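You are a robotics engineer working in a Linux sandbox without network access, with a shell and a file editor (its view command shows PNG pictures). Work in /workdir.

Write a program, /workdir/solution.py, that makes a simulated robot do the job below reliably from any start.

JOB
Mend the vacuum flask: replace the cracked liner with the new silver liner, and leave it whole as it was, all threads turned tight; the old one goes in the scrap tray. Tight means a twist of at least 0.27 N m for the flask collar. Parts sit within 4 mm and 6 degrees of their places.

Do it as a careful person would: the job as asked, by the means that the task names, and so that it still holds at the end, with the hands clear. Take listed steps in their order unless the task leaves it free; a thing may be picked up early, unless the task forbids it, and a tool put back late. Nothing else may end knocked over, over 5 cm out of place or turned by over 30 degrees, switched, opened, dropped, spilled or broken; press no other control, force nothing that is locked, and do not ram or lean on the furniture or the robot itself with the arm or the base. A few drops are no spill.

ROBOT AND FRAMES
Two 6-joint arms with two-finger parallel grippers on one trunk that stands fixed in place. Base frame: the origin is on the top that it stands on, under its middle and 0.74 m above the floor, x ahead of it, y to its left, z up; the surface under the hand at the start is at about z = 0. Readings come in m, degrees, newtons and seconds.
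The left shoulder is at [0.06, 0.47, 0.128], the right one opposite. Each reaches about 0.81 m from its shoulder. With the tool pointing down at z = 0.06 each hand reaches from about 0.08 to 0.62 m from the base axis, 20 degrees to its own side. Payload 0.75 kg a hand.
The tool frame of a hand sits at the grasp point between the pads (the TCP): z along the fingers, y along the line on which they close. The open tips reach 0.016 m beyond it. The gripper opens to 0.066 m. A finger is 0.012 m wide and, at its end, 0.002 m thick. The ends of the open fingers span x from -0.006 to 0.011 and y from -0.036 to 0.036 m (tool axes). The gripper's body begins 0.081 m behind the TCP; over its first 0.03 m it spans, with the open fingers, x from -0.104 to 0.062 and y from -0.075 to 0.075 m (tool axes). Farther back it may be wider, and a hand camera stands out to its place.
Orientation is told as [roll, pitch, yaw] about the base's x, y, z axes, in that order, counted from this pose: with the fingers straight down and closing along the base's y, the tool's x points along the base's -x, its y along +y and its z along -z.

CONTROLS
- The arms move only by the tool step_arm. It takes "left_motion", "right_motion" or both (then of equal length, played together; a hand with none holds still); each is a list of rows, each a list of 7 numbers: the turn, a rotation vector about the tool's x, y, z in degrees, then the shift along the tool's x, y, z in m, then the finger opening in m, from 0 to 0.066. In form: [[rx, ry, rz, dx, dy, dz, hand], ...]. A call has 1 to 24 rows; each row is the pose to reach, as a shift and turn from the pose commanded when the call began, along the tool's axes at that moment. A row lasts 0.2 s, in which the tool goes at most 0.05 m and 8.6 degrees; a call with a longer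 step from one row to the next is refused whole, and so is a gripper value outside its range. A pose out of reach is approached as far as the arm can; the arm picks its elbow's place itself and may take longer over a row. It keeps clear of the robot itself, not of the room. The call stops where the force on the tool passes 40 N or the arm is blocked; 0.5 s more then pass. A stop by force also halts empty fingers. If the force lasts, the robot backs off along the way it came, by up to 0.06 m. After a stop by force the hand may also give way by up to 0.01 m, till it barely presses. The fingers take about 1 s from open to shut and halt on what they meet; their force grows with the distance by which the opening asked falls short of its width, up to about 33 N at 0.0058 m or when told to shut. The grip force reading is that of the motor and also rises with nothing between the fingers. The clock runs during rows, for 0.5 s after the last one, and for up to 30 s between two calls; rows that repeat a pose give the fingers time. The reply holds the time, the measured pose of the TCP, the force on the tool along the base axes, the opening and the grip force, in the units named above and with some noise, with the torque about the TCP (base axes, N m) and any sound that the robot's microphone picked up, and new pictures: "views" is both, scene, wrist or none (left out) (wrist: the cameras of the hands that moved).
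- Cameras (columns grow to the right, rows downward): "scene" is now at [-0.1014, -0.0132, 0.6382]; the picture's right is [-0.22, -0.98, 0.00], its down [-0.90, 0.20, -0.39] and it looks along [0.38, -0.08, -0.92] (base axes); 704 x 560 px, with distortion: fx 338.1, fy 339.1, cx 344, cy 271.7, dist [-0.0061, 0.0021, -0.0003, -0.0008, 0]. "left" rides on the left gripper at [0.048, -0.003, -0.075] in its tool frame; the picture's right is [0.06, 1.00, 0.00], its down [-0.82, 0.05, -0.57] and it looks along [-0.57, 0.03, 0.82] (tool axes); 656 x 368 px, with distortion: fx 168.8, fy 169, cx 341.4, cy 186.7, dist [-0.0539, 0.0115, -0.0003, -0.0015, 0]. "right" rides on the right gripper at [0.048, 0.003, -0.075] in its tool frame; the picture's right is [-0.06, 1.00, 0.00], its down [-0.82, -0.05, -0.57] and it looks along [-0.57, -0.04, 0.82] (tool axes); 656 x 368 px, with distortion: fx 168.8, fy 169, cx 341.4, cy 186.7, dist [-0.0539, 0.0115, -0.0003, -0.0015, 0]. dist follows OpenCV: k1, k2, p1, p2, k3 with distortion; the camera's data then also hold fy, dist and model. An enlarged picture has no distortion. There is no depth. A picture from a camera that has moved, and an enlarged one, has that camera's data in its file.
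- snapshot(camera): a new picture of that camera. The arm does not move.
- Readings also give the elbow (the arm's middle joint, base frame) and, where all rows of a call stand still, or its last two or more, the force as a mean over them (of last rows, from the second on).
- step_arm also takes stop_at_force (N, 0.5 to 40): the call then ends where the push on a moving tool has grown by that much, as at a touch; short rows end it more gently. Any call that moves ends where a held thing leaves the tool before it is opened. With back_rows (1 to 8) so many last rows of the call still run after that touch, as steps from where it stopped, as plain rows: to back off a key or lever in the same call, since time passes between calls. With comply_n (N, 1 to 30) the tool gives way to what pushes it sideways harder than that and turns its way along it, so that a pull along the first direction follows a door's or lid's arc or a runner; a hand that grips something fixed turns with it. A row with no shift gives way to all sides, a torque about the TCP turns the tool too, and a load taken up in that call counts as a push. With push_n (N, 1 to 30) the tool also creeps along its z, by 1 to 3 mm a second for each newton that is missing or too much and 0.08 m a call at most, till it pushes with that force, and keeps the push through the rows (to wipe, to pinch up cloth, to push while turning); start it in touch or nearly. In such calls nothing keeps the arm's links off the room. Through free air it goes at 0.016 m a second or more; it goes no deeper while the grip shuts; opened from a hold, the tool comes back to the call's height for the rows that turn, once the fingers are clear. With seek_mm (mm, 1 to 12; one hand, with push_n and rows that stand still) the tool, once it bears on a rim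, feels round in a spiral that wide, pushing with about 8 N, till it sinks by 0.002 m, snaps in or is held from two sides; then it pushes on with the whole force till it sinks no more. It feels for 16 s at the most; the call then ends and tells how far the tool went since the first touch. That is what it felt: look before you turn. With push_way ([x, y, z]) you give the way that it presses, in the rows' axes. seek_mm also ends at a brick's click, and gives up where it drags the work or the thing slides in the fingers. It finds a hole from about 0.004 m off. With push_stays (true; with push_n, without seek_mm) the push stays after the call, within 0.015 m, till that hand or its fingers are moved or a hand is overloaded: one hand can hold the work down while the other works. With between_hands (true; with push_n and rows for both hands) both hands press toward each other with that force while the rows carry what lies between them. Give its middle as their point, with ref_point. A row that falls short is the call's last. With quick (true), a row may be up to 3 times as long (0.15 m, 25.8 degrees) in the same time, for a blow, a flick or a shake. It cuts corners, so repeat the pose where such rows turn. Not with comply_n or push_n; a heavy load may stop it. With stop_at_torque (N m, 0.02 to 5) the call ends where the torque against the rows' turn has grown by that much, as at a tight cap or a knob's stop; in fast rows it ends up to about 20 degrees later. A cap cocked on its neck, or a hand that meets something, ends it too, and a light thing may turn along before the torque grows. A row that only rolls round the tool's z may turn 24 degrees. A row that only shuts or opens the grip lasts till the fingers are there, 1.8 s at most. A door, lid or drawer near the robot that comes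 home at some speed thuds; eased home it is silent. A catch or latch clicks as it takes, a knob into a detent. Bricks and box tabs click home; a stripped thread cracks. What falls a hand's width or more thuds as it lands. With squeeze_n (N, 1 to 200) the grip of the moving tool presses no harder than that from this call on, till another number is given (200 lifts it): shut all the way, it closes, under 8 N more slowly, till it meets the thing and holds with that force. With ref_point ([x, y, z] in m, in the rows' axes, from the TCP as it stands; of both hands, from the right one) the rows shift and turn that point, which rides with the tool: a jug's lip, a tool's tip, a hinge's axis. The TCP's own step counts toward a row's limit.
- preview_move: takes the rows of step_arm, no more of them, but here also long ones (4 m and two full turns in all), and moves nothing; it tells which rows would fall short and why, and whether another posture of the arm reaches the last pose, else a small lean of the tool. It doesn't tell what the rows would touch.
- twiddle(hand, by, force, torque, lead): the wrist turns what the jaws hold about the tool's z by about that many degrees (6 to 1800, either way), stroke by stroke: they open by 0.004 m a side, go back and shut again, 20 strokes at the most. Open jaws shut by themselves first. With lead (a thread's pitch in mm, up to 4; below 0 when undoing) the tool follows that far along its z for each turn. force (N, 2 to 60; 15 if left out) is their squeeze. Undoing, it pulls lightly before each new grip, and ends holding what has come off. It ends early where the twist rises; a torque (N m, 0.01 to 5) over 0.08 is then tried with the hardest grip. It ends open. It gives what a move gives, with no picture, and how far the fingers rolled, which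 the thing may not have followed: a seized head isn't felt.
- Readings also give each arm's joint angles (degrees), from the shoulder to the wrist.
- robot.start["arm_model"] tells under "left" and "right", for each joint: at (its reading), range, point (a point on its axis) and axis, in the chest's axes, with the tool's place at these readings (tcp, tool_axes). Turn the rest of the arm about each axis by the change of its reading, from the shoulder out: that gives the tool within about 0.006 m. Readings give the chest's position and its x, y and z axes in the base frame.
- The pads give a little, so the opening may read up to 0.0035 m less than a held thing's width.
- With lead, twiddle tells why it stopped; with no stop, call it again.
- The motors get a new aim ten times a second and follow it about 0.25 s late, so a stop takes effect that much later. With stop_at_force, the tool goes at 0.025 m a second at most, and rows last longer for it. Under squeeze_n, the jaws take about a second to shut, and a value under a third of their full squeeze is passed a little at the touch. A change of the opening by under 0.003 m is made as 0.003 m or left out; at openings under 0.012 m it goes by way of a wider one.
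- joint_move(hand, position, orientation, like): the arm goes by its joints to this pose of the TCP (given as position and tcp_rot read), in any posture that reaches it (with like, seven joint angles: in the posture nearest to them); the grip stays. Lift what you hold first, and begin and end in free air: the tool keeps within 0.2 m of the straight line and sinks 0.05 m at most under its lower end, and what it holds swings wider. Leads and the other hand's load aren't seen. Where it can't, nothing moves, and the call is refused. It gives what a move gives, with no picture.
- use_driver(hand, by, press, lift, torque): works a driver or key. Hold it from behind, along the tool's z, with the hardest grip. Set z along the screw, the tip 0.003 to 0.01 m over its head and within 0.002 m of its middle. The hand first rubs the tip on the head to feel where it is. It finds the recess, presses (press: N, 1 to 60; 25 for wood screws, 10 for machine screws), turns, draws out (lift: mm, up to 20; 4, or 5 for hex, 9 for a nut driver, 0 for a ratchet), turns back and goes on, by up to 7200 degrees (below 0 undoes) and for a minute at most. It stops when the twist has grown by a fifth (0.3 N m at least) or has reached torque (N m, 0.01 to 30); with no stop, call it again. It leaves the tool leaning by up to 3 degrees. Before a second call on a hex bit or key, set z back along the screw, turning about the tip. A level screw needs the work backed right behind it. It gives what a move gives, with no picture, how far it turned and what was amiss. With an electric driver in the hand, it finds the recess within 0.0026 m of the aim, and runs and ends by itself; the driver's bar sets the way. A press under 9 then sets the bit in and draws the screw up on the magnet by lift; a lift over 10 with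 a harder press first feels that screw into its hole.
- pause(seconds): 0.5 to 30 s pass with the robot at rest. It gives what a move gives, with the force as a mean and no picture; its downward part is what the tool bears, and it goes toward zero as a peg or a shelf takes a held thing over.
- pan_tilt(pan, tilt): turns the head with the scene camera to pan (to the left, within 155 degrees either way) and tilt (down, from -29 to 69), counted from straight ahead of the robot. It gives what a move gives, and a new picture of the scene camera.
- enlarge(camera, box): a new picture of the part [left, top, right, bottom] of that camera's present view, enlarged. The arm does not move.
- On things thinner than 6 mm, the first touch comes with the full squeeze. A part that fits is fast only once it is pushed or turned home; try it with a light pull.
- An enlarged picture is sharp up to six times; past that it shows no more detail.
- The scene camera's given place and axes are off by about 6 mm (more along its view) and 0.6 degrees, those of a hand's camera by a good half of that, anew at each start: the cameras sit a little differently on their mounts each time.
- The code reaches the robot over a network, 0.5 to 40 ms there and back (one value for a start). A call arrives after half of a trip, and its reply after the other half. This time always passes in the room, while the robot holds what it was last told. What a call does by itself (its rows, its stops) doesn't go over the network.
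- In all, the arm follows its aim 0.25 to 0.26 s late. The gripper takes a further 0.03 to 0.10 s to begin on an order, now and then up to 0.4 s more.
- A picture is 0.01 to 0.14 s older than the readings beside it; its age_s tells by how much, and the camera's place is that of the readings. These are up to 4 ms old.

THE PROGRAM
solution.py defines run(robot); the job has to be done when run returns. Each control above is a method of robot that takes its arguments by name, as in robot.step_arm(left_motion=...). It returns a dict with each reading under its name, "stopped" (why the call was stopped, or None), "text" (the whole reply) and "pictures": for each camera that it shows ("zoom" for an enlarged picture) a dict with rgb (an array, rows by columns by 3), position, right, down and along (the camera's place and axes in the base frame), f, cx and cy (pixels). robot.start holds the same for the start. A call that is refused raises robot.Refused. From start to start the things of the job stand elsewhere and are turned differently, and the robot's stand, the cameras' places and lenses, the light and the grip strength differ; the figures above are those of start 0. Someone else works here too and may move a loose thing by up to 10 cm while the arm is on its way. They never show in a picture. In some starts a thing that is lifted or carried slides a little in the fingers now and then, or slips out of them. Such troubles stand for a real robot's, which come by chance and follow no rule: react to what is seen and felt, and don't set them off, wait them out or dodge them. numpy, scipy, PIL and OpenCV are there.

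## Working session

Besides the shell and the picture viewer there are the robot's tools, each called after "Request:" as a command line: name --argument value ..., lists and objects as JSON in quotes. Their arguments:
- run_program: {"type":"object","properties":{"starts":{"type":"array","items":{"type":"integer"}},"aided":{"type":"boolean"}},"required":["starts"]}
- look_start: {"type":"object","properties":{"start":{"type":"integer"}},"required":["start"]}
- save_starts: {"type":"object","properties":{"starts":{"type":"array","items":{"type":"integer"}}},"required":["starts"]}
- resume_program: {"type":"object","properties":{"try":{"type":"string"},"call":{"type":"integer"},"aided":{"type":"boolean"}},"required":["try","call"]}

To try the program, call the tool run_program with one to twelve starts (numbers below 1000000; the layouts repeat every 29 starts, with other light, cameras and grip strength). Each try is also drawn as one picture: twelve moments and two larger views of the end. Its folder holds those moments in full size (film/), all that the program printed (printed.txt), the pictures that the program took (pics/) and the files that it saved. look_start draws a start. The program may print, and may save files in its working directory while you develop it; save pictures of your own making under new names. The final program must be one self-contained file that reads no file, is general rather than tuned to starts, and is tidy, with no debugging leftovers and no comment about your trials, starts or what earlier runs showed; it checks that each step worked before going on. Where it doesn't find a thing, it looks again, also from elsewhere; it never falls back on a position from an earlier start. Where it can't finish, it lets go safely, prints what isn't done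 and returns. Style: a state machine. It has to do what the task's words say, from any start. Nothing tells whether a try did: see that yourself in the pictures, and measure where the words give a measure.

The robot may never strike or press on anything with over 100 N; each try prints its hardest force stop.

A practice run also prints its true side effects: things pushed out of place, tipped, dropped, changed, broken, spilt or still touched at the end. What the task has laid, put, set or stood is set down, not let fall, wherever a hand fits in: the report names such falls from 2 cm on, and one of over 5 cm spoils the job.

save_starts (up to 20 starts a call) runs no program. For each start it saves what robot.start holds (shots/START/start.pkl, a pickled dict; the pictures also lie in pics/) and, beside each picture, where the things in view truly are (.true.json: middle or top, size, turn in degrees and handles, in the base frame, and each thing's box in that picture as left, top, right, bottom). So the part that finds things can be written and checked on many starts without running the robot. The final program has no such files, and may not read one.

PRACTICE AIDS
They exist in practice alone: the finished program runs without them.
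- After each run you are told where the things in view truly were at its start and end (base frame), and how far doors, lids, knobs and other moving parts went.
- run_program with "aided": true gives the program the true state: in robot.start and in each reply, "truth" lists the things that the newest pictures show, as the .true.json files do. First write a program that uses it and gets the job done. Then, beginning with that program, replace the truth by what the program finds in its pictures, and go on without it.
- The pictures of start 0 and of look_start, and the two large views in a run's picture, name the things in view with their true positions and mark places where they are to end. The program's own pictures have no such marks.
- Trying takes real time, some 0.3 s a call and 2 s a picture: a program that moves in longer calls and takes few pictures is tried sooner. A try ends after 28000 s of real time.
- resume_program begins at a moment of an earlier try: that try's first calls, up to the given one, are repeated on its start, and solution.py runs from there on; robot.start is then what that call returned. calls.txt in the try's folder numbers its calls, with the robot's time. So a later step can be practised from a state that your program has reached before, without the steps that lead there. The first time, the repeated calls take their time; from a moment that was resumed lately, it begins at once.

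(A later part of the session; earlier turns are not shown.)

```bash
cd /workdir; ls; wc -l src/*; cat src/60_arm.py
```

```text
__pycache__
dev
old
pics
runs
shots
solution.py
src
start0
    19 src/00_head.py
    91 src/10_geometry.py
   376 src/20_vision.py
    41 src/25_fingers.py
    56 src/30_parts.py
    93 src/40_linkage.py
    85 src/45_room.py
   219 src/50_survey.py
   363 src/60_arm.py
   181 src/65_hand.py
   107 src/70_plan.py
   609 src/80_job.py
  2240 total


# --------------------------------------------------------------------------------------
# Driving the robot
# --------------------------------------------------------------------------------------

class Trouble(Exception):
    """A step did not go as it should."""


class Rig:
    """The robot with its newest readings."""

    def __init__(self, robot):
        self.robot = robot
        self.readings = robot.start

    def call(self, control, **arguments):
        try:
            reply = getattr(self.robot, control)(**arguments)
        except self.robot.Refused as refusal:
            raise Trouble(f"{control} was refused: {refusal}") from refusal
        if "left_position" in reply:
            self.readings = reply
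        return reply

    def look(self, pan, tilt):
        return View(self.call("pan_tilt", pan=float(pan), tilt=float(tilt))["pictures"]["scene"])

    def zoom(self, camera, view, points):
        """An enlarged picture of the part of a camera's view that holds these points; of all of it for None."""
        size = np.array([view.width, view.height], float)
        pixels = np.array([0 * size, size]) if points is None else view.project(points)
        low, high = np.clip(pixels.min(0), 0, size), np.clip(pixels.max(0), 0, size)
        half = size / 2 * np.clip(np.max((high - low) / size), 0.17, 1.0)
        middle = np.clip((low + high) / 2, half, size - half)
        box = [int(round(v)) for v in (*(middle - half), *(middle + half))]
        return View(self.call("enlarge", camera=camera, box=box)["pictures"]["zoom"])


def tightness(gaps):
    """A cost that rises from 0 at a roomy gap to 1 at none."""
    return (np.maximum(ROOMY - gaps, 0) / ROOMY) ** 2


def ball_gaps(centres, radii, other_centres, other_radii):
    """The least gap between two sets of balls, for each of a row of such sets."""
    squares = (np.sum(centres ** 2, -1)[..., None] + np.sum(other_centres ** 2, -1)[:, None]
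               - 2 * centres @ other_centres.transpose(0, 2, 1))
    return np.min(np.sqrt(np.maximum(squares, 0)) - radii[:, None] - other_radii, axis=(1, 2))


def way_length(corners):
    return float(np.sum(np.linalg.norm(np.diff(corners, axis=0) * [1, 1, 1, 0.5, 0.5, 0.3], axis=1)))


def densely(corners, step):
    """Postures along a way, about step degrees apart."""
    legs = [np.linspace(a, b, 2 + int(way_length([a, b]) / step))[1:] for a, b in zip(corners, corners[1:])]
    return np.concatenate([[corners[0]], *legs])


def is_posture(posture):
    return not np.isnan(posture).any()


ROOMY, TOO_CLOSE = 0.035, 0.006


class Arm:
    """One arm: planned and straight moves, its grip and its camera.

    Postures are joint readings.  drive turns them into the poses that the robot reads and is told,
    link into the true ones.  Each joint hangs back from its aim by sag and sticks within play to
    either side of that; both are learnt on the move.
    """
    SAG = np.array([0.0, -1.25, -0.25, 0.0, 0.0, 0.0])
    PLAY = np.array([0.18, 0.95, 0.4, 0.15, 0.2, 0.15])
    STILL = np.array([0.03, 0.04, 0.04, 0.08, 0.08, 0.2])
    OFFSET_SPREAD = np.array([1.0, 1.0, 1.3, 2.0, 1.5, 3.0])
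    ROW_SHIFT, ROW_TURN, MOST_ROWS = 0.040, 8.0, 24

    def __init__(self, rig, side, room):
        self.rig, self.side, self.room, self.other = rig, side, room, None
        self.drive, self.link = Linkage(side), Linkage(side)
        self.aim = self.posture
        self.sag, self.play, self.ways = self.SAG.copy(), self.PLAY.copy(), np.zeros(6)
        self.opening = OPEN
        self.load = None
        self.camera = View(rig.robot.start["pictures"][side]).seen_from(*self.read_pose)
        self.camera_offset = np.zeros(3)

    # ---- readings

    def reading(self, name):
        return np.array(self.rig.readings[f"{self.side}_{name}"], float)

    @property
    def read_pose(self):
        rotation = Rotation.from_euler("xyz", self.reading("tcp_rot"), degrees=True)
        return self.reading("position"), rotation.as_matrix() @ FINGERS_DOWN

    @property
    def posture(self):
        coarse = self.drive.posture_of(self.reading("joint angles"))
        fine = self.drive.solve(*self.read_pose, coarse, slack=20)
        return fine if np.abs(fine - coarse).max() < 2 else coarse

    @property
    def position(self):
        return self.link.chain(self.posture)[2]

    @property
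    def axes(self):
        return self.link.chain(self.posture)[3]

    @property
    def gap(self):
        return float(self.reading("finger_gap"))

    def in_tool(self, pose):
        return Pose((pose.foot - self.position) @ self.axes, pose.axis @ self.axes)

    def from_tool(self, pose):
        return Pose(self.position + self.axes @ pose.foot, self.axes @ pose.axis)

    def calibrate(self, sightings, place):
        """Find the joints' offsets that make (posture, pose in tool axes) sightings agree on one upright
        thing that stands near place; gives the misfit that is left, in standard deviations."""
        postures = np.array([posture for posture, _ in sightings])
        seen = np.array([[pose.at(FLASK.touch), pose.axis] for _, pose in sightings])

        def misfits(offsets):
            _, _, position, axes = self.drive.chain(postures + offsets)
            points, ups = np.einsum("nij,nkj->kni", axes, seen)
            points = points + position - place - UP * FLASK.touch
            middle = points.mean(0) * [1, 1, 0]
            return np.concatenate([np.ravel((points - middle) / 0.0005), np.ravel(ups[:, :2] / 0.004),
                                   middle / 0.006, offsets / self.OFFSET_SPREAD])

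        self.link.offsets = least_squares(misfits, self.link.offsets).x
        return float(np.sqrt(np.mean(misfits(self.link.offsets) ** 2)))

    # ---- planning

    def clearance(self, postures, without=(), working=False):
        """For each posture, how far the arm stays from everything; working fingers may near the bench."""
        if len(postures) > 1000:
            return np.concatenate([self.clearance(half, without, working) for half in np.array_split(postures, 2)])
        centres, radii = self.link.balls(postures, OPEN, self.load)
        hand = len(LINK_RADII) + len(GRIPPER)
        gaps = centres[..., 2] - radii
        gaps[:, hand:] = ROOMY if working else 2 * gaps[:, hand:]
        gaps = np.minimum(gaps, self.room.distance(centres, without) - radii).min(-1)
        body = slice(len(LINK_RADII) + 2, None)
        gaps = np.minimum(gaps, ball_gaps(centres[:, body], radii[body], centres[:, :9], radii[:9]) + 0.02)
        if "other arm" in without:
            return gaps
        other = self.other
        return np.minimum(gaps, ball_gaps(centres, radii, *other.link.balls(other.posture, other.gap, other.load)))

    def postures_for(self, positions, axes, shifts):
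        """For each tool pose, a row of postures: the one for it and those for these shifts from it."""
        first = self.link.solve(positions, axes)
        return np.stack([first] + [self.link.solve(positions + shift, axes, first) for shift in shifts], -2)

    def strain(self, postures, without=()):
        """For each row of postures, how near it comes to obstacles and joint limits; inf where it cannot be."""
        able = np.all(np.abs(postures - postures[..., :1, :])[..., :5] < 50, (-1, -2))
        rows = postures[able]
        spare = np.minimum(np.minimum(rows - LOWEST, HIGHEST - rows).min(-1), np.abs(rows[..., 4])).min(-1)
        gaps = self.clearance(rows.reshape(-1, 6), without, working=True).reshape(rows.shape[:2]).min(-1)
        costs = np.full(able.shape, np.inf)
        costs[able] = np.where(gaps > TOO_CLOSE, 2 * tightness(gaps) + tightness(0.002 * spare), np.inf)
        return costs

    def route(self, goal):
        """The corners of a short and roomy way to a posture."""
        start = self.posture

        def tucked(posture, radius, height):
            _, wrist, position, axes = self.link.chain(posture)
            inward = max(norm((wrist - self.link.shoulder)[:2]) - radius, 0) * heading(posture[0])
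            return self.link.solve(position - inward + UP * max(height - position[2], 0), axes, posture, slack=3)

        ways = [[start, goal]]
        for height in (0.0, 0.1, 0.15, 0.2, 0.24, 0.27, 0.3, 0.34, 0.38, 0.42, 0.46):
            first, last = ([p for p in [tucked(end, 1.0, height)] if is_posture(p)] for end in (start, goal))
            for radius in (1.0, 0.38, 0.3, 0.22):
                middle = [tucked(end, radius, height) for end in (start, goal)]
                if is_posture(middle):
                    ways += [[start, *first, *middle, *last, goal], [start, *middle, goal]]
                    ways += [[start, *first, middle[0], *last, goal], [start, *first, middle[1], *last, goal]]
        best, lowest = None, np.inf
        for way in sorted(ways, key=way_length):
            if way_length(way) >= lowest:
                break
            gaps = self.clearance(densely(way, 2.0))
            cost = way_length(way) + 100 * np.sum(tightness(gaps))
            if cost < lowest and gaps.min() > min(TOO_CLOSE, gaps[0] - 0.003, gaps[-1] - 0.003):
                best, lowest = way, cost
        if best is None:
            raise Trouble(f"the {self.side} arm finds no free way")
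        return best

    # ---- moving

    def send(self, aims, **options):
        """Play postures as rows, and keep track of what the arm was last told."""
        _, _, origin, frame = self.drive.chain(self.aim)
        _, _, positions, axes = self.drive.chain(aims)
        rows = [[*rotvec_of(frame.T @ a), *(p - origin) @ frame, self.opening] for p, a in zip(positions, axes)]
        reply = self.rig.call("step_arm", **{f"{self.side}_motion": np.round(rows, 6).tolist()}, **options)
        self.aim = self.posture if reply["stopped"] else aims[-1]
        if reply["stopped"]:
            raise Trouble(f"the {self.side} arm was {reply['stopped']}")
        return reply

    def follow(self, corners, pace=1.0, free=True):
        """Go along postures, taking up each joint's play; free tells that nothing should be touched."""
        start, aim = self.posture, self.aim.copy()
        aim[3:] = start[3:] + np.clip(aim[3:] - start[3:], -1, 1)
        anchor, aims, ways = start, [self.aim], np.zeros(6)
        for posture in densely(corners, 1.0):
            way = np.sign(posture - anchor) * (np.abs(posture - anchor) > self.STILL)
            aim = np.where(way == 0, aim, posture + (self.sag + way * self.play) * self.burden(posture))
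            anchor, ways = np.where(way == 0, anchor, posture), np.where(way == 0, ways, way)
            aims.append(aim)
        self.play_out(np.array(aims), pace)
        if free:
            lag = (self.aim - self.posture) / self.burden(self.posture)
            miss = np.clip(lag - self.sag - ways * self.play, -1, 1) * (ways != 0)
            turned_back = (ways * self.ways < 0) & (np.abs(corners[-1] - start).max() < 15)
            self.sag += miss * np.where(turned_back, 0.35, 0.7)
            self.play = np.clip(self.play + 0.35 * miss * ways * turned_back, 0.4 * self.PLAY, 1.8 * self.PLAY)
        self.ways = np.where(ways == 0, self.ways, ways)

    @staticmethod
    def burden(posture):
        """The shoulder's sag and play grow as the arm stretches out."""
        lever = UPPER_ARM * np.sin(np.radians(posture[1])) + FOREARM * np.sin(np.radians(posture[1] + posture[2]))
        return np.array([1, max(lever / 0.44, 0.4), 1, 1, 1, 1])

    def easy_aim(self, posture):
        """The aim with which the arm rests in a posture and pushes no way."""
        return posture + self.sag * self.burden(posture)

    def play_out(self, aims, pace):
        """Play a run of aims, starting gently and easing into its end."""
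        _, _, positions, axes = self.drive.chain(aims)
        turns = np.degrees(Rotation.from_matrix(axes[1:] @ axes[:-1].transpose(0, 2, 1)).magnitude())
        shifts = np.linalg.norm(np.diff(positions, axis=0), axis=1)
        effort = np.cumsum([0, *np.maximum(shifts / self.ROW_SHIFT, turns / self.ROW_TURN) / pace + 1e-6])
        cruise = max(int(np.ceil(effort[-1] - 1.25)), 0)
        shares = np.cumsum([0.5] + [1.0] * cruise + [0.5, 0.2, 0.05])
        rows = np.stack([np.interp(shares / shares[-1] * effort[-1], effort, joint) for joint in aims.T], -1)
        for batch in np.array_split(rows, int(np.ceil(len(rows) / self.MOST_ROWS))):
            self.send(batch)

    def line(self, position, axes):
        """Postures along the straight line to a pose."""
        start, frame = self.position, self.axes
        rotation = rotvec_of(axes @ frame.T)
        postures = [self.posture]
        for share in np.linspace(0, 1, 2 + int(max(norm(position - start) / 0.006, norm(rotation) / 2)))[1:]:
            postures.append(self.link.solve(start + (position - start) * share, turn(rotation * share) @ frame,
                                            postures[-1], slack=4))
            if not np.abs(postures[-1] - postures[-2]).max() < 45:
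                raise Trouble(f"the {self.side} arm cannot reach there")
        return postures

    def slide(self, position, axes=None, within=0.002, pace=0.5):
        """Move straight through free air, and correct till the tool is within that of the place sideways."""
        axes = self.axes if axes is None else axes
        for _ in range(10):
            if (norm((position - self.position) * [1, 1, 0.5]) <= within
                    and norm(rotvec_of(axes @ self.axes.T)) <= 0.4 + 200 * within):
                return
            self.follow(self.line(position, axes), pace)
        if norm(position - self.position) > within + 0.003:
            raise Trouble(f"the {self.side} arm is held up")

    def approach(self, position, axes, shift=np.zeros(3), within=0.003):
        """Go by a planned way to a place that lies shift away from a pose."""
        goal = self.link.solve(position + shift, axes, np.nan_to_num(self.link.solve(position, axes, slack=4)), slack=4)
        if not is_posture(goal):
            raise Trouble(f"the {self.side} arm cannot reach there")
        self.follow(self.route(goal), 1.0 if self.load is None else 0.6)
        self.slide(position + shift, axes, within)

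    def feel(self, position, axes=None, step=0.004, give=0.004):
        """Move straight in short steps till the tool is there or stays give behind; tells how far it fell short.

        Near its shoulder the arm is stiffer: there the steps are shorter, and a firm push ends them sooner."""
        axes, start = self.axes if axes is None else axes, self.position
        way = unit(position - start)
        softness = np.clip(norm((start - self.link.shoulder)[:2]) / 0.33, 0.6, 1) ** 2
        for share in np.linspace(0, 1, 1 + int(np.ceil(norm(position - start) / (step * softness))))[1:]:
            target = start + (position - start) * share
            self.follow(self.line(target, axes), 0.25, free=False)
            firm = -self.reading("ft_force") @ way > 12
            if np.dot(target - self.position, way) > give * (softness if firm else 1):
                break
        return float(np.dot(position - self.position, way))

    def twist_aims(self, angle, advance):
        """The first and last aim of a roll about the tool's axis in which the arm yields to a thread."""
        goal = self.line(self.position + self.axes[:, 2] * advance, self.axes)[-1]
        goal[5] = np.clip(goal[5] + angle, LOWEST[5], HIGHEST[5])
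        return self.easy_aim(self.posture), self.easy_aim(goal)

    def twist(self, angle, advance=0.0):
        self.play_out(densely([self.aim, *self.twist_aims(angle, advance)], 1.0), 1.0)

    def twist_against(self, limit, angle, step, advance=0.0):
        """Roll clockwise step by step till the torque reaches a limit; gives the highest torque."""
        gap, peak = self.gap, 0.0
        for aim in np.linspace(*self.twist_aims(angle, advance), 1 + int(np.ceil(angle / step)))[1:]:
            self.send(np.linspace(self.aim, aim, 3)[1:])
            peak = max(peak, -self.reading("moment") @ self.axes[:, 2])
            if peak >= limit or self.gap < gap - 0.002:
                break
        return peak

    def lean_on(self, distance):
        """Put the aim that much farther along the tool's axis, wherever the tool is held up."""
        _, _, position, axes = self.drive.chain(self.aim)
        goal = self.drive.solve(position + self.axes[:, 2] * distance, axes, self.aim, slack=4)
        if not is_posture(goal):
            raise Trouble(f"the {self.side} arm cannot reach there")
        return self.send(np.linspace(self.aim, goal, 3)[1:])

    def relax(self):
        """Take the aim back to where the arm is, so that it presses on nothing."""
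        self.play_out(np.array([self.aim, self.easy_aim(self.posture)]), 0.25)

    def take_over(self):
        """Give the arm an aim that is known exactly."""
        self.aim = self.posture
        self.rig.call("joint_move", hand=self.side, position=self.reading("position").tolist(),
                      orientation=self.reading("tcp_rot").tolist(), like=self.reading("joint angles").tolist())

    def grip(self, opening, squeeze=200):
        self.opening = float(opening)
        self.send(self.aim[None], squeeze_n=squeeze)
        return self.gap

    # ---- seeing

    def look(self, points):
        """An enlarged view of these points from where the hand's camera truly is."""
        view = self.rig.zoom(self.side, self.camera.carried_to(self.position, self.axes), points)
        view = view.seen_from(*self.read_pose).carried_to(self.position + self.axes @ self.camera_offset, self.axes)
        hide_fingers(view, self.position, self.axes, self.gap)
        return view

    def find_own_camera(self):
        """Learn from the fingertips where the camera really sits; tells whether they showed clearly."""
        view = self.rig.zoom(self.side, self.camera, lattice((-0.02, 0.02), (-0.045, 0.045), [TIP]))
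        offset, clearness = find_camera_offset(view.seen_from(*self.read_pose), self.gap)
        if clearness > 0.1:
            self.camera_offset = offset
        return clearness > 0.1
```

```bash
cd /workdir; cat src/40_linkage.py src/45_room.py src/65_hand.py
```

```text
# --------------------------------------------------------------------------------------
# The arms' linkage and what it can run into
# --------------------------------------------------------------------------------------

SHOULDER = np.array([0.06, 0.47, 0.128])
UPPER_ARM, FOREARM, HAND = 0.306, 0.300, 0.200
ELBOW_SET = 11.22
TIP = 0.016

# A posture is (waist, lift, bend, roll, pitch, spin); these limits lie a little inside the real ones.
LOWEST = np.array([-170.0, -88.0, 16.0, -170.0, -100.0, -170.0])
HIGHEST = np.array([170.0, 78.0, 162.0, 170.0, 122.0, 170.0])
EASY = np.array([0.0, 0.0, 90.0, 0.0, 45.0, 0.0])


class Linkage:
    """Forward and inverse kinematics of an arm whose joints truly stand at their readings plus offsets."""

    def __init__(self, side):
        self.mirror = -1.0 if side == "left" else 1.0
        self.shoulder = SHOULDER * [1, -self.mirror, 1]
        self.offsets = np.zeros(6)

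    def posture_of(self, readings):
        m = self.mirror
        return np.delete(readings, 2) * [m, 1, 1, m, 1, m] + [0, ELBOW_SET, -ELBOW_SET, 0, 0, 0]

    def chain(self, postures):
        """Elbow, wrist, grasp point and tool axes of one posture or of many."""
        waist, lift, bend, roll, pitch, spin = np.moveaxis(postures + self.offsets, -1, 0)
        forearm = about(2, waist) @ about(1, lift + bend)
        elbow = self.shoulder + UPPER_ARM * (about(2, waist) @ about(1, lift))[..., 2]
        wrist = elbow + FOREARM * forearm[..., 2]
        axes = forearm @ about(2, roll) @ about(1, pitch) @ about(2, spin)
        return elbow, wrist, wrist + HAND * axes[..., 2], axes

    def solve(self, position, axes, near=EASY, slack=0.0):
        """The postures nearest to near that give these tool poses; NaN where there is none."""
        way = position - HAND * axes[..., 2] - self.shoulder
        cosine = np.clip((np.sum(way ** 2, -1) - UPPER_ARM ** 2 - FOREARM ** 2) / (2 * UPPER_ARM * FOREARM), -1, 1)
        waist, bend = bearing(way), np.degrees(np.arccos(cosine))
        lift = np.degrees(np.arctan2(np.hypot(way[..., 0], way[..., 1]), way[..., 2])
                          - np.arctan2(FOREARM * np.sqrt(1 - cosine ** 2), UPPER_ARM + FOREARM * cosine))
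        wrist = about(1, -lift - bend) @ about(2, -waist) @ axes
        found = []
        for sign in (1, -1):
            pitch = sign * np.degrees(np.arccos(np.clip(wrist[..., 2, 2], -1, 1)))
            roll = np.where(np.abs(pitch) > 0.5, bearing(sign * wrist[..., 2]), near[..., 3] + self.offsets[3])
            spin = bearing((about(1, -pitch) @ about(2, -roll) @ wrist)[..., 0])
            found.append(np.stack([waist, lift, bend, roll, pitch, spin], -1) - self.offsets)
        found = wrap(np.array(found))
        allowed = np.all((found >= LOWEST - slack) & (found <= HIGHEST + slack), -1, keepdims=True)
        apart = np.where(allowed, np.linalg.norm((found - near) * [1, 1, 1, 1, 1, 0.5], axis=-1, keepdims=True), np.inf)
        return np.where(allowed.any(0), np.where(apart[1] < apart[0], found[1], found[0]), np.nan)

    def balls(self, postures, gap=OPEN, load=None):
        """Centres and radii of balls that fill the arm and what it holds (given in tool axes)."""
        postures = np.atleast_2d(postures)
        elbow, wrist, position, axes = self.chain(postures)
        finger = FINGER + [0, gap / 2, 0, 0]
        hand = np.concatenate([GRIPPER, finger, finger * [1, -1, 1, 1]] + ([] if load is None else [load]))
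        bar = UPPER_ARM * (about(2, postures[:, 0]) @ about(1, postures[:, 1] - ELBOW_SET))[..., 2]
        links = [self.shoulder + bar * share for share in (0.5, 0.65, 0.8, 0.96)]
        links += [elbow + (wrist - elbow) * share for share in np.linspace(0, 1, 7)]
        centres = np.concatenate([np.stack(links, 1), position[:, None] + hand[:, :3] @ axes.transpose(0, 2, 1)], 1)
        return centres, np.concatenate([LINK_RADII, hand[:, 3]])


LINK_RADII = np.array([16, 16, 16, 28, 38, 30, 24, 24, 32, 36, 36]) / 1000
# Balls as rows of x, y, z (tool axes) and radius; a finger's y counts from the face of its pad.
GRIPPER = np.array([(0, 0, -165, 38), (0, 0, -125, 38), (-45, 0, -115, 26), (-82, 0, -104, 24), (48, 0, -88, 22),
                    *[(x, y, -100, 21) for x in (-14, 14) for y in (-56, -28, 0, 28, 56)]]) / 1000
FINGER = np.array([(3, 2, 11, 5), (3, 4, -3, 8), (3, 7, -22, 12), (3, 10, -44, 16), (3, 12, -68, 20)]) / 1000


class Solid(namedtuple("Solid", "middle axes half radius")):
    """An obstacle: a box with these half sizes whose upright edges are rounded out by radius."""

    @classmethod
    def box(cls, foot, yaw, length, width, height):
        return cls(foot + UP * height / 2, turn(UP * yaw), np.array([length, width, height]) / 2, 0.0)

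    @classmethod
    def post(cls, pose, radius, height):
        return cls(pose.at(height / 2), swing(UP, pose.axis), np.array([0, 0, height / 2]), radius)

    def distance(self, points):
        d = np.abs((points - self.middle) @ self.axes) - self.half
        flat = (np.hypot(np.maximum(d[..., 0], 0), np.maximum(d[..., 1], 0))
                + np.minimum(np.maximum(d[..., 0], d[..., 1]), 0) - self.radius)
        return np.hypot(np.maximum(flat, 0), np.maximum(d[..., 2], 0)) + np.minimum(np.maximum(flat, d[..., 2]), 0)


# A rectangle on the bench: its middle and the bearing of its length.
Patch = namedtuple("Patch", "middle yaw")

BENCH_SIZE = np.array([0.7, 1.2])
TRAY_SIZE, TRAY_FLOOR, TRAY_RIM = np.array([0.230, 0.140]), 0.004, 0.040
HOLDER_SIZES = ((0.045, 0.040), (0.068, 0.004))
LEAFLET_WIDTH, LEAFLET_HEIGHT, LEAFLET_SLANT = 0.42, 0.265, 0.125
HANDLE_REACH, HANDLE_RADIUS = 0.084, 0.007
HANDLE_BALLS = ((0.055, 0.043), (0.076, 0.046), (0.078, 0.075), (0.076, 0.102), (0.055, 0.104))
MAST = Solid.post(Pose(np.zeros(3), unit([-0.2, 0, 0.56])), 0.028, 0.6)
ROBOT_BODY = [MAST, Solid.post(Pose(np.zeros(3), UP), 0.05, 0.02),
              *[solid for side in (1, -1) for solid in (
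                  Solid.post(Pose(SHOULDER * [1, side, 0], UP), 0.105, 0.02),
                  Solid.post(Pose(SHOULDER * [1, side, 0], UP), 0.06, 0.15),
                  Solid.box(SHOULDER * [1, side, 0] - [0.13, 0, 0], 0, 0.14, 0.11, 0.07))]]


def flask_solids(pose, handle, top):
    return [Solid.post(pose, 0.042, min(top, 0.15)), Solid.post(pose, 0.030, top),
            Solid.box(pose.at(0.028) + heading(handle) * 0.065, handle, 0.054, 0.016, 0.09)]


def balls_of(shape, pose):
    """Balls that roughly fill a round part, down to its underside."""
    radius = min(shape.radius, shape.top / 2)
    heights = np.linspace(radius, shape.top - radius, int(np.ceil(shape.top / radius)))
    if shape.top > 0.06:
        return np.array([[*pose.at(height), shape.radius] for height in heights])
    ring = heading(np.arange(0, 360, 60)) @ swing(UP, pose.axis).T * (shape.radius - radius / 2)
    return np.array([[*(pose.at(height) + way), radius / 2] for height in (radius / 2, shape.top - radius / 2) for way in ring])


class Room:
    """What is known to be where."""

    def __init__(self):
        self.bench = self.tray = self.holder = self.leaflet = self.flask = self.handle = None
        self.walls, self.planned = [], []
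        self.inside = [OLD_LINER, SEAL, COLLAR, CORK, CUP]
        self.loose = {}

    def flask_top(self):
        return stacked(CASING, *self.inside).top

    def next_in_line(self):
        """The parts that could be the next to go into the flask."""
        return TOP_PARTS[len(self.inside) - 1:][:1] if self.inside else [NEW_LINER, OLD_LINER]

    def astray(self):
        """The parts whose place is not known."""
        return [part for part in PARTS.values() if part not in self.inside and part not in self.loose]

    def in_tray(self, part):
        middle = (self.loose[part].at(part.shape.top / 2) - self.tray.middle) @ turn(UP * self.tray.yaw)
        return bool(np.all(np.abs(middle[:2]) < TRAY_SIZE / 2 - 0.01))

    def solids(self, without=()):
        """Every obstacle but the floor and the arms; without holds loose parts and names of things to leave out."""
        found = ROBOT_BODY + self.walls + self.planned
        found += [Solid.post(pose, part.shape.radius, part.shape.top)
                  for part, pose in self.loose.items() if part not in without]
        if self.flask and "flask" not in without:
            found += flask_solids(self.flask, self.handle, self.flask_top())
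        if self.tray and "tray" not in without:
            found.append(Solid.box(*self.tray, *TRAY_SIZE, TRAY_RIM))
        if self.holder and "holder" not in without:
            found += [Solid.post(Pose(self.holder.middle, UP), *size) for size in HOLDER_SIZES]
        if self.leaflet and "leaflet" not in without:
            foot, yaw = self.leaflet
            back = heading(yaw + 90)
            slope = np.array([LEAFLET_SLANT, LEAFLET_HEIGHT])
            axes = turn(UP * yaw) @ turn([bearing(slope) - 90, 0, 0])
            found += [Solid(foot + axes[:, 2] * norm(slope) / 2 + axes[:, 1] * 0.01, axes,
                            np.array([LEAFLET_WIDTH, 0.02, norm(slope)]) / 2, 0.0),
                      Solid.box(foot + back * (LEAFLET_SLANT + 0.02), yaw, LEAFLET_WIDTH, 0.1, 0.15)]
        return found

    def distance(self, points, without=()):
        return np.min([solid.distance(points) for solid in self.solids(without)], 0)

    def from_bench_edge(self, points):
        inward = BENCH_SIZE / 2 - np.abs((points - self.bench.middle) @ turn(UP * self.bench.yaw))[..., :2]
        return inward.min(-1)


# --------------------------------------------------------------------------------------
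# Handling the parts
# --------------------------------------------------------------------------------------

PAD = 0.008
YAWS = np.arange(0.0, 360.0, 15.0)
LEANS = np.arange(0.0, 91.0, 15.0)[:, None]


def hand_on(part, pose, yaw, lean):
    """Tool position and axes with the pads on a part; yaw and lean count as if it stood upright."""
    axes = swing(UP, pose.axis) @ tool_axes(yaw, lean)
    return pose.at(part.touch) - axes @ [*part.aside, PAD], axes


def stand_off(part, axis, axes, margin):
    """The shift back along the tool that takes the fingertips from a part to margin clear of it."""
    cosine = np.clip(-axes[..., 2] @ axis, 0, 1)
    beyond = (part.shape.top - part.touch) * cosine + part.shape.radius * np.sqrt(1 - cosine ** 2)
    return -axes[..., 2] * (beyond + TIP - PAD + margin)[..., None]


def hand_on_handle(foot, handle, lean):
    return foot + heading(handle) * (HANDLE_REACH - 0.006) + UP * 0.085, tool_axes(handle + 180, lean)


def realigned(pose, height, axis):
    """A pose turned to another axis about its point at this height."""
    return Pose(pose.at(height) - axis * height, axis)


class Hand(Arm):
    """An arm that takes round parts and puts them in place; hold is the held part's pose in tool axes."""

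    def __init__(self, rig, side, room):
        super().__init__(rig, side, room)
        self.part = self.hold = None

    def costs(self, positions, axes, shifts, without):
        postures = self.postures_for(positions, axes, shifts)
        detour = np.nan_to_num(np.abs(postures[..., 0, 3:] - self.posture[3:]).sum(-1))
        return self.strain(postures, without) + 0.0003 * detour

    def grasp_costs(self, part, pose, yaws, leans, rise, without):
        """How hard it is to hold a part in each of these ways and raise it, or to put it there."""
        positions, axes = hand_on(part, pose, yaws, leans)
        positions = np.where(np.abs(axes[..., 2, 1:2]) < 0.15, positions, np.nan)
        return self.costs(positions, axes, [stand_off(part, pose.axis, axes, 0.025), UP * rise], without) + leans / 150

    def taking_costs(self, part, pose, yaws, leans, rise, without):
        """Likewise for taking it: the arm is least sure along its reach, so a snug grasp should close across that."""
        positions, axes = hand_on(part, pose, yaws, leans)
        along_reach = np.sum((positions - self.link.shoulder) * axes[..., 1], -1)
        return self.grasp_costs(part, pose, yaws, leans, rise, without) + (0.015 * along_reach / (part.opening - part.width)) ** 2

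    def best_grasp(self, part, pose, leans, rise, without):
        """The easiest yaw and lean at which to take a part."""
        yaws = bearing(pose.axis) + YAWS
        costs = self.taking_costs(part, pose, yaws, leans, rise, without)
        if not np.isfinite(costs.min()):
            raise Trouble(f"the {self.side} arm cannot get at the {part.name}")
        lean, yaw = least(costs)
        return yaws[yaw], leans[lean, 0]

    def rest(self):
        position = np.array([0.28, -0.42 * self.link.mirror, 0.34])
        if norm(position - self.position) > 0.03 or angle_between(self.axes[:, 2], -UP) > 10:
            self.approach(position, tool_axes(0.0), within=0.015)

    def withdraw(self, distance):
        self.slide(self.position - self.axes[:, 2] * distance, within=0.004, pace=0.3)

    # ---- taking

    def reach_for(self, part, pose, yaw, lean, locate):
        """Bring the open fingers round a part, aiming by what locate(hand, reach) sees; gives its pose."""
        position, axes = hand_on(part, pose, yaw, lean)
        self.approach(position, axes, stand_off(part, pose.axis, axes, 0.03))
        for reach in (0.025, 0.008, 0.008, 0.008):
            before, pose = pose, locate(self, reach)
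            position, axes = hand_on(part, pose, yaw, lean)
            self.slide(position + stand_off(part, pose.axis, axes, 0.008), axes, within=0.001)
            if reach < 0.01 and norm(pose.at(part.touch) - before.at(part.touch)) < 0.003:
                break
        else:
            raise Trouble(f"the {part.name} does not keep still")
        if part.opening != self.opening:
            self.grip(part.opening)
        if self.feel(position, axes, step=0.007) > 0.005:
            raise Trouble(f"the fingers met something on their way round the {part.name}")
        return pose

    def close_on(self, part, pose):
        if abs(self.grip(0.0, part.squeeze) - part.width) > part.give:
            self.grip(part.opening)
            raise Trouble(f"the fingers did not close on the {part.name}")
        self.part, self.hold = part, self.in_tool(pose)
        self.load = balls_of(part.shape, self.hold)

    @property
    def holding(self):
        return self.part is not None and abs(self.gap - self.part.width) <= self.part.give

    def check_hold(self):
        """Look how the part sits in the fingers, unless it is squashed out of shape; gives its pose."""
        part, guess = self.part, self.from_tool(self.hold)
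        if not self.holding:
            raise Trouble(f"the {part.name} has left the fingers")
        if part is SEAL_ACROSS:
            return guess
        view = self.look(envelope(part.shape, guess, 0.012))
        for reach, lean in ((0.005, 4.0), (0.012, 12.0)):
            fit = fit_shape(view, part.shape, guess, reach, lean, reach + 0.001)
            unmoved = norm(fit.pose.foot - guess.foot) < 0.003 and angle_between(fit.pose.axis, guess.axis) < 3
            if fit.support > (GLIMPSED if unmoved else SEEN):
                self.hold = self.in_tool(fit.pose)
                return fit.pose
        raise Trouble(f"the {part.name} does not show in the fingers")

    # ---- putting

    def poses_to_put(self, target, turns):
        """Tool poses that bring the held part to target, turned about its axis by these angles."""
        axes = swing(UP, target.axis) @ about(2, turns) @ swing(self.axes @ self.hold.axis, UP) @ self.axes
        return target.foot - axes @ self.hold.foot, axes

    def bring_over(self, target, depth, turns=YAWS, without=()):
        """Carry the held part to just over the way, depth long, into its place."""
        positions, axes = self.poses_to_put(target, np.asarray(turns, float))
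        above = target.axis * (depth + 0.02)
        costs = self.costs(positions, axes, [above, stand_off(self.part, target.axis, axes, 0.015)], without)
        if not np.isfinite(costs.min()):
            raise Trouble(f"the {self.side} arm cannot put the {self.part.name} there")
        self.approach(positions[least(costs)], axes[least(costs)], above)
        self.check_hold()

    def lower(self, target, depth, within=0.0007):
        """Feel the held part down by depth into its place, and tell how far it stays short of that."""
        position, axes = self.poses_to_put(target, 0.0)
        self.slide(position + target.axis * (depth + 0.005), axes, within)
        stages = [(depth - 0.02, 0.004, 0.004), (0.01, 0.008, 0.006)] if depth > 0.04 else []
        for height, step, give in stages + [(-0.002, 0.004, 0.004)]:
            if self.feel(position + target.axis * height, axes, step, give) > give:
                break
        return float(np.dot(self.position - position, target.axis))

    def set_down(self, spot, turns=YAWS, depth=0.0, without=()):
        """Stand the held part on a spot and let it go; gives its pose."""
        self.bring_over(Pose(spot, UP), depth, turns, without)
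        if self.lower(Pose(spot, UP), depth, within=0.003) > 0.008:
            raise Trouble(f"the {self.part.name} does not come down on its place")
        return realigned(self.leave(), 0.0, UP)

    def let_go(self):
        self.relax()
        self.grip(self.part.opening if self.part else OPEN)
        self.part = self.hold = self.load = None

    def leave(self):
        """Let the part go and draw the fingers off it; gives the pose in which it was left."""
        part, pose = self.part, self.from_tool(self.hold)
        self.let_go()
        self.feel(self.position + stand_off(part, pose.axis, self.axes, 0.012), step=0.008, give=0.01)
        if self.opening != OPEN:
            self.grip(OPEN)
        return pose

    def press(self, point, axes, gap, force):
        """Press the fingertips down on a point till it clicks home or pushes back with this force."""
        position = point - axes @ [0.003, 0, TIP]
        self.approach(position, axes, -0.02 * axes[:, 2])
        self.grip(gap)
        self.slide(position - 0.006 * axes[:, 2], axes, within=0.001)
        for _ in range(18):
            if "snap" in self.lean_on(0.003)["text"] or norm(self.reading("ft_force")) > force:
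                break
        self.relax()
        self.feel(position - 0.02 * axes[:, 2], step=0.02, give=0.02)
        self.grip(OPEN)
```

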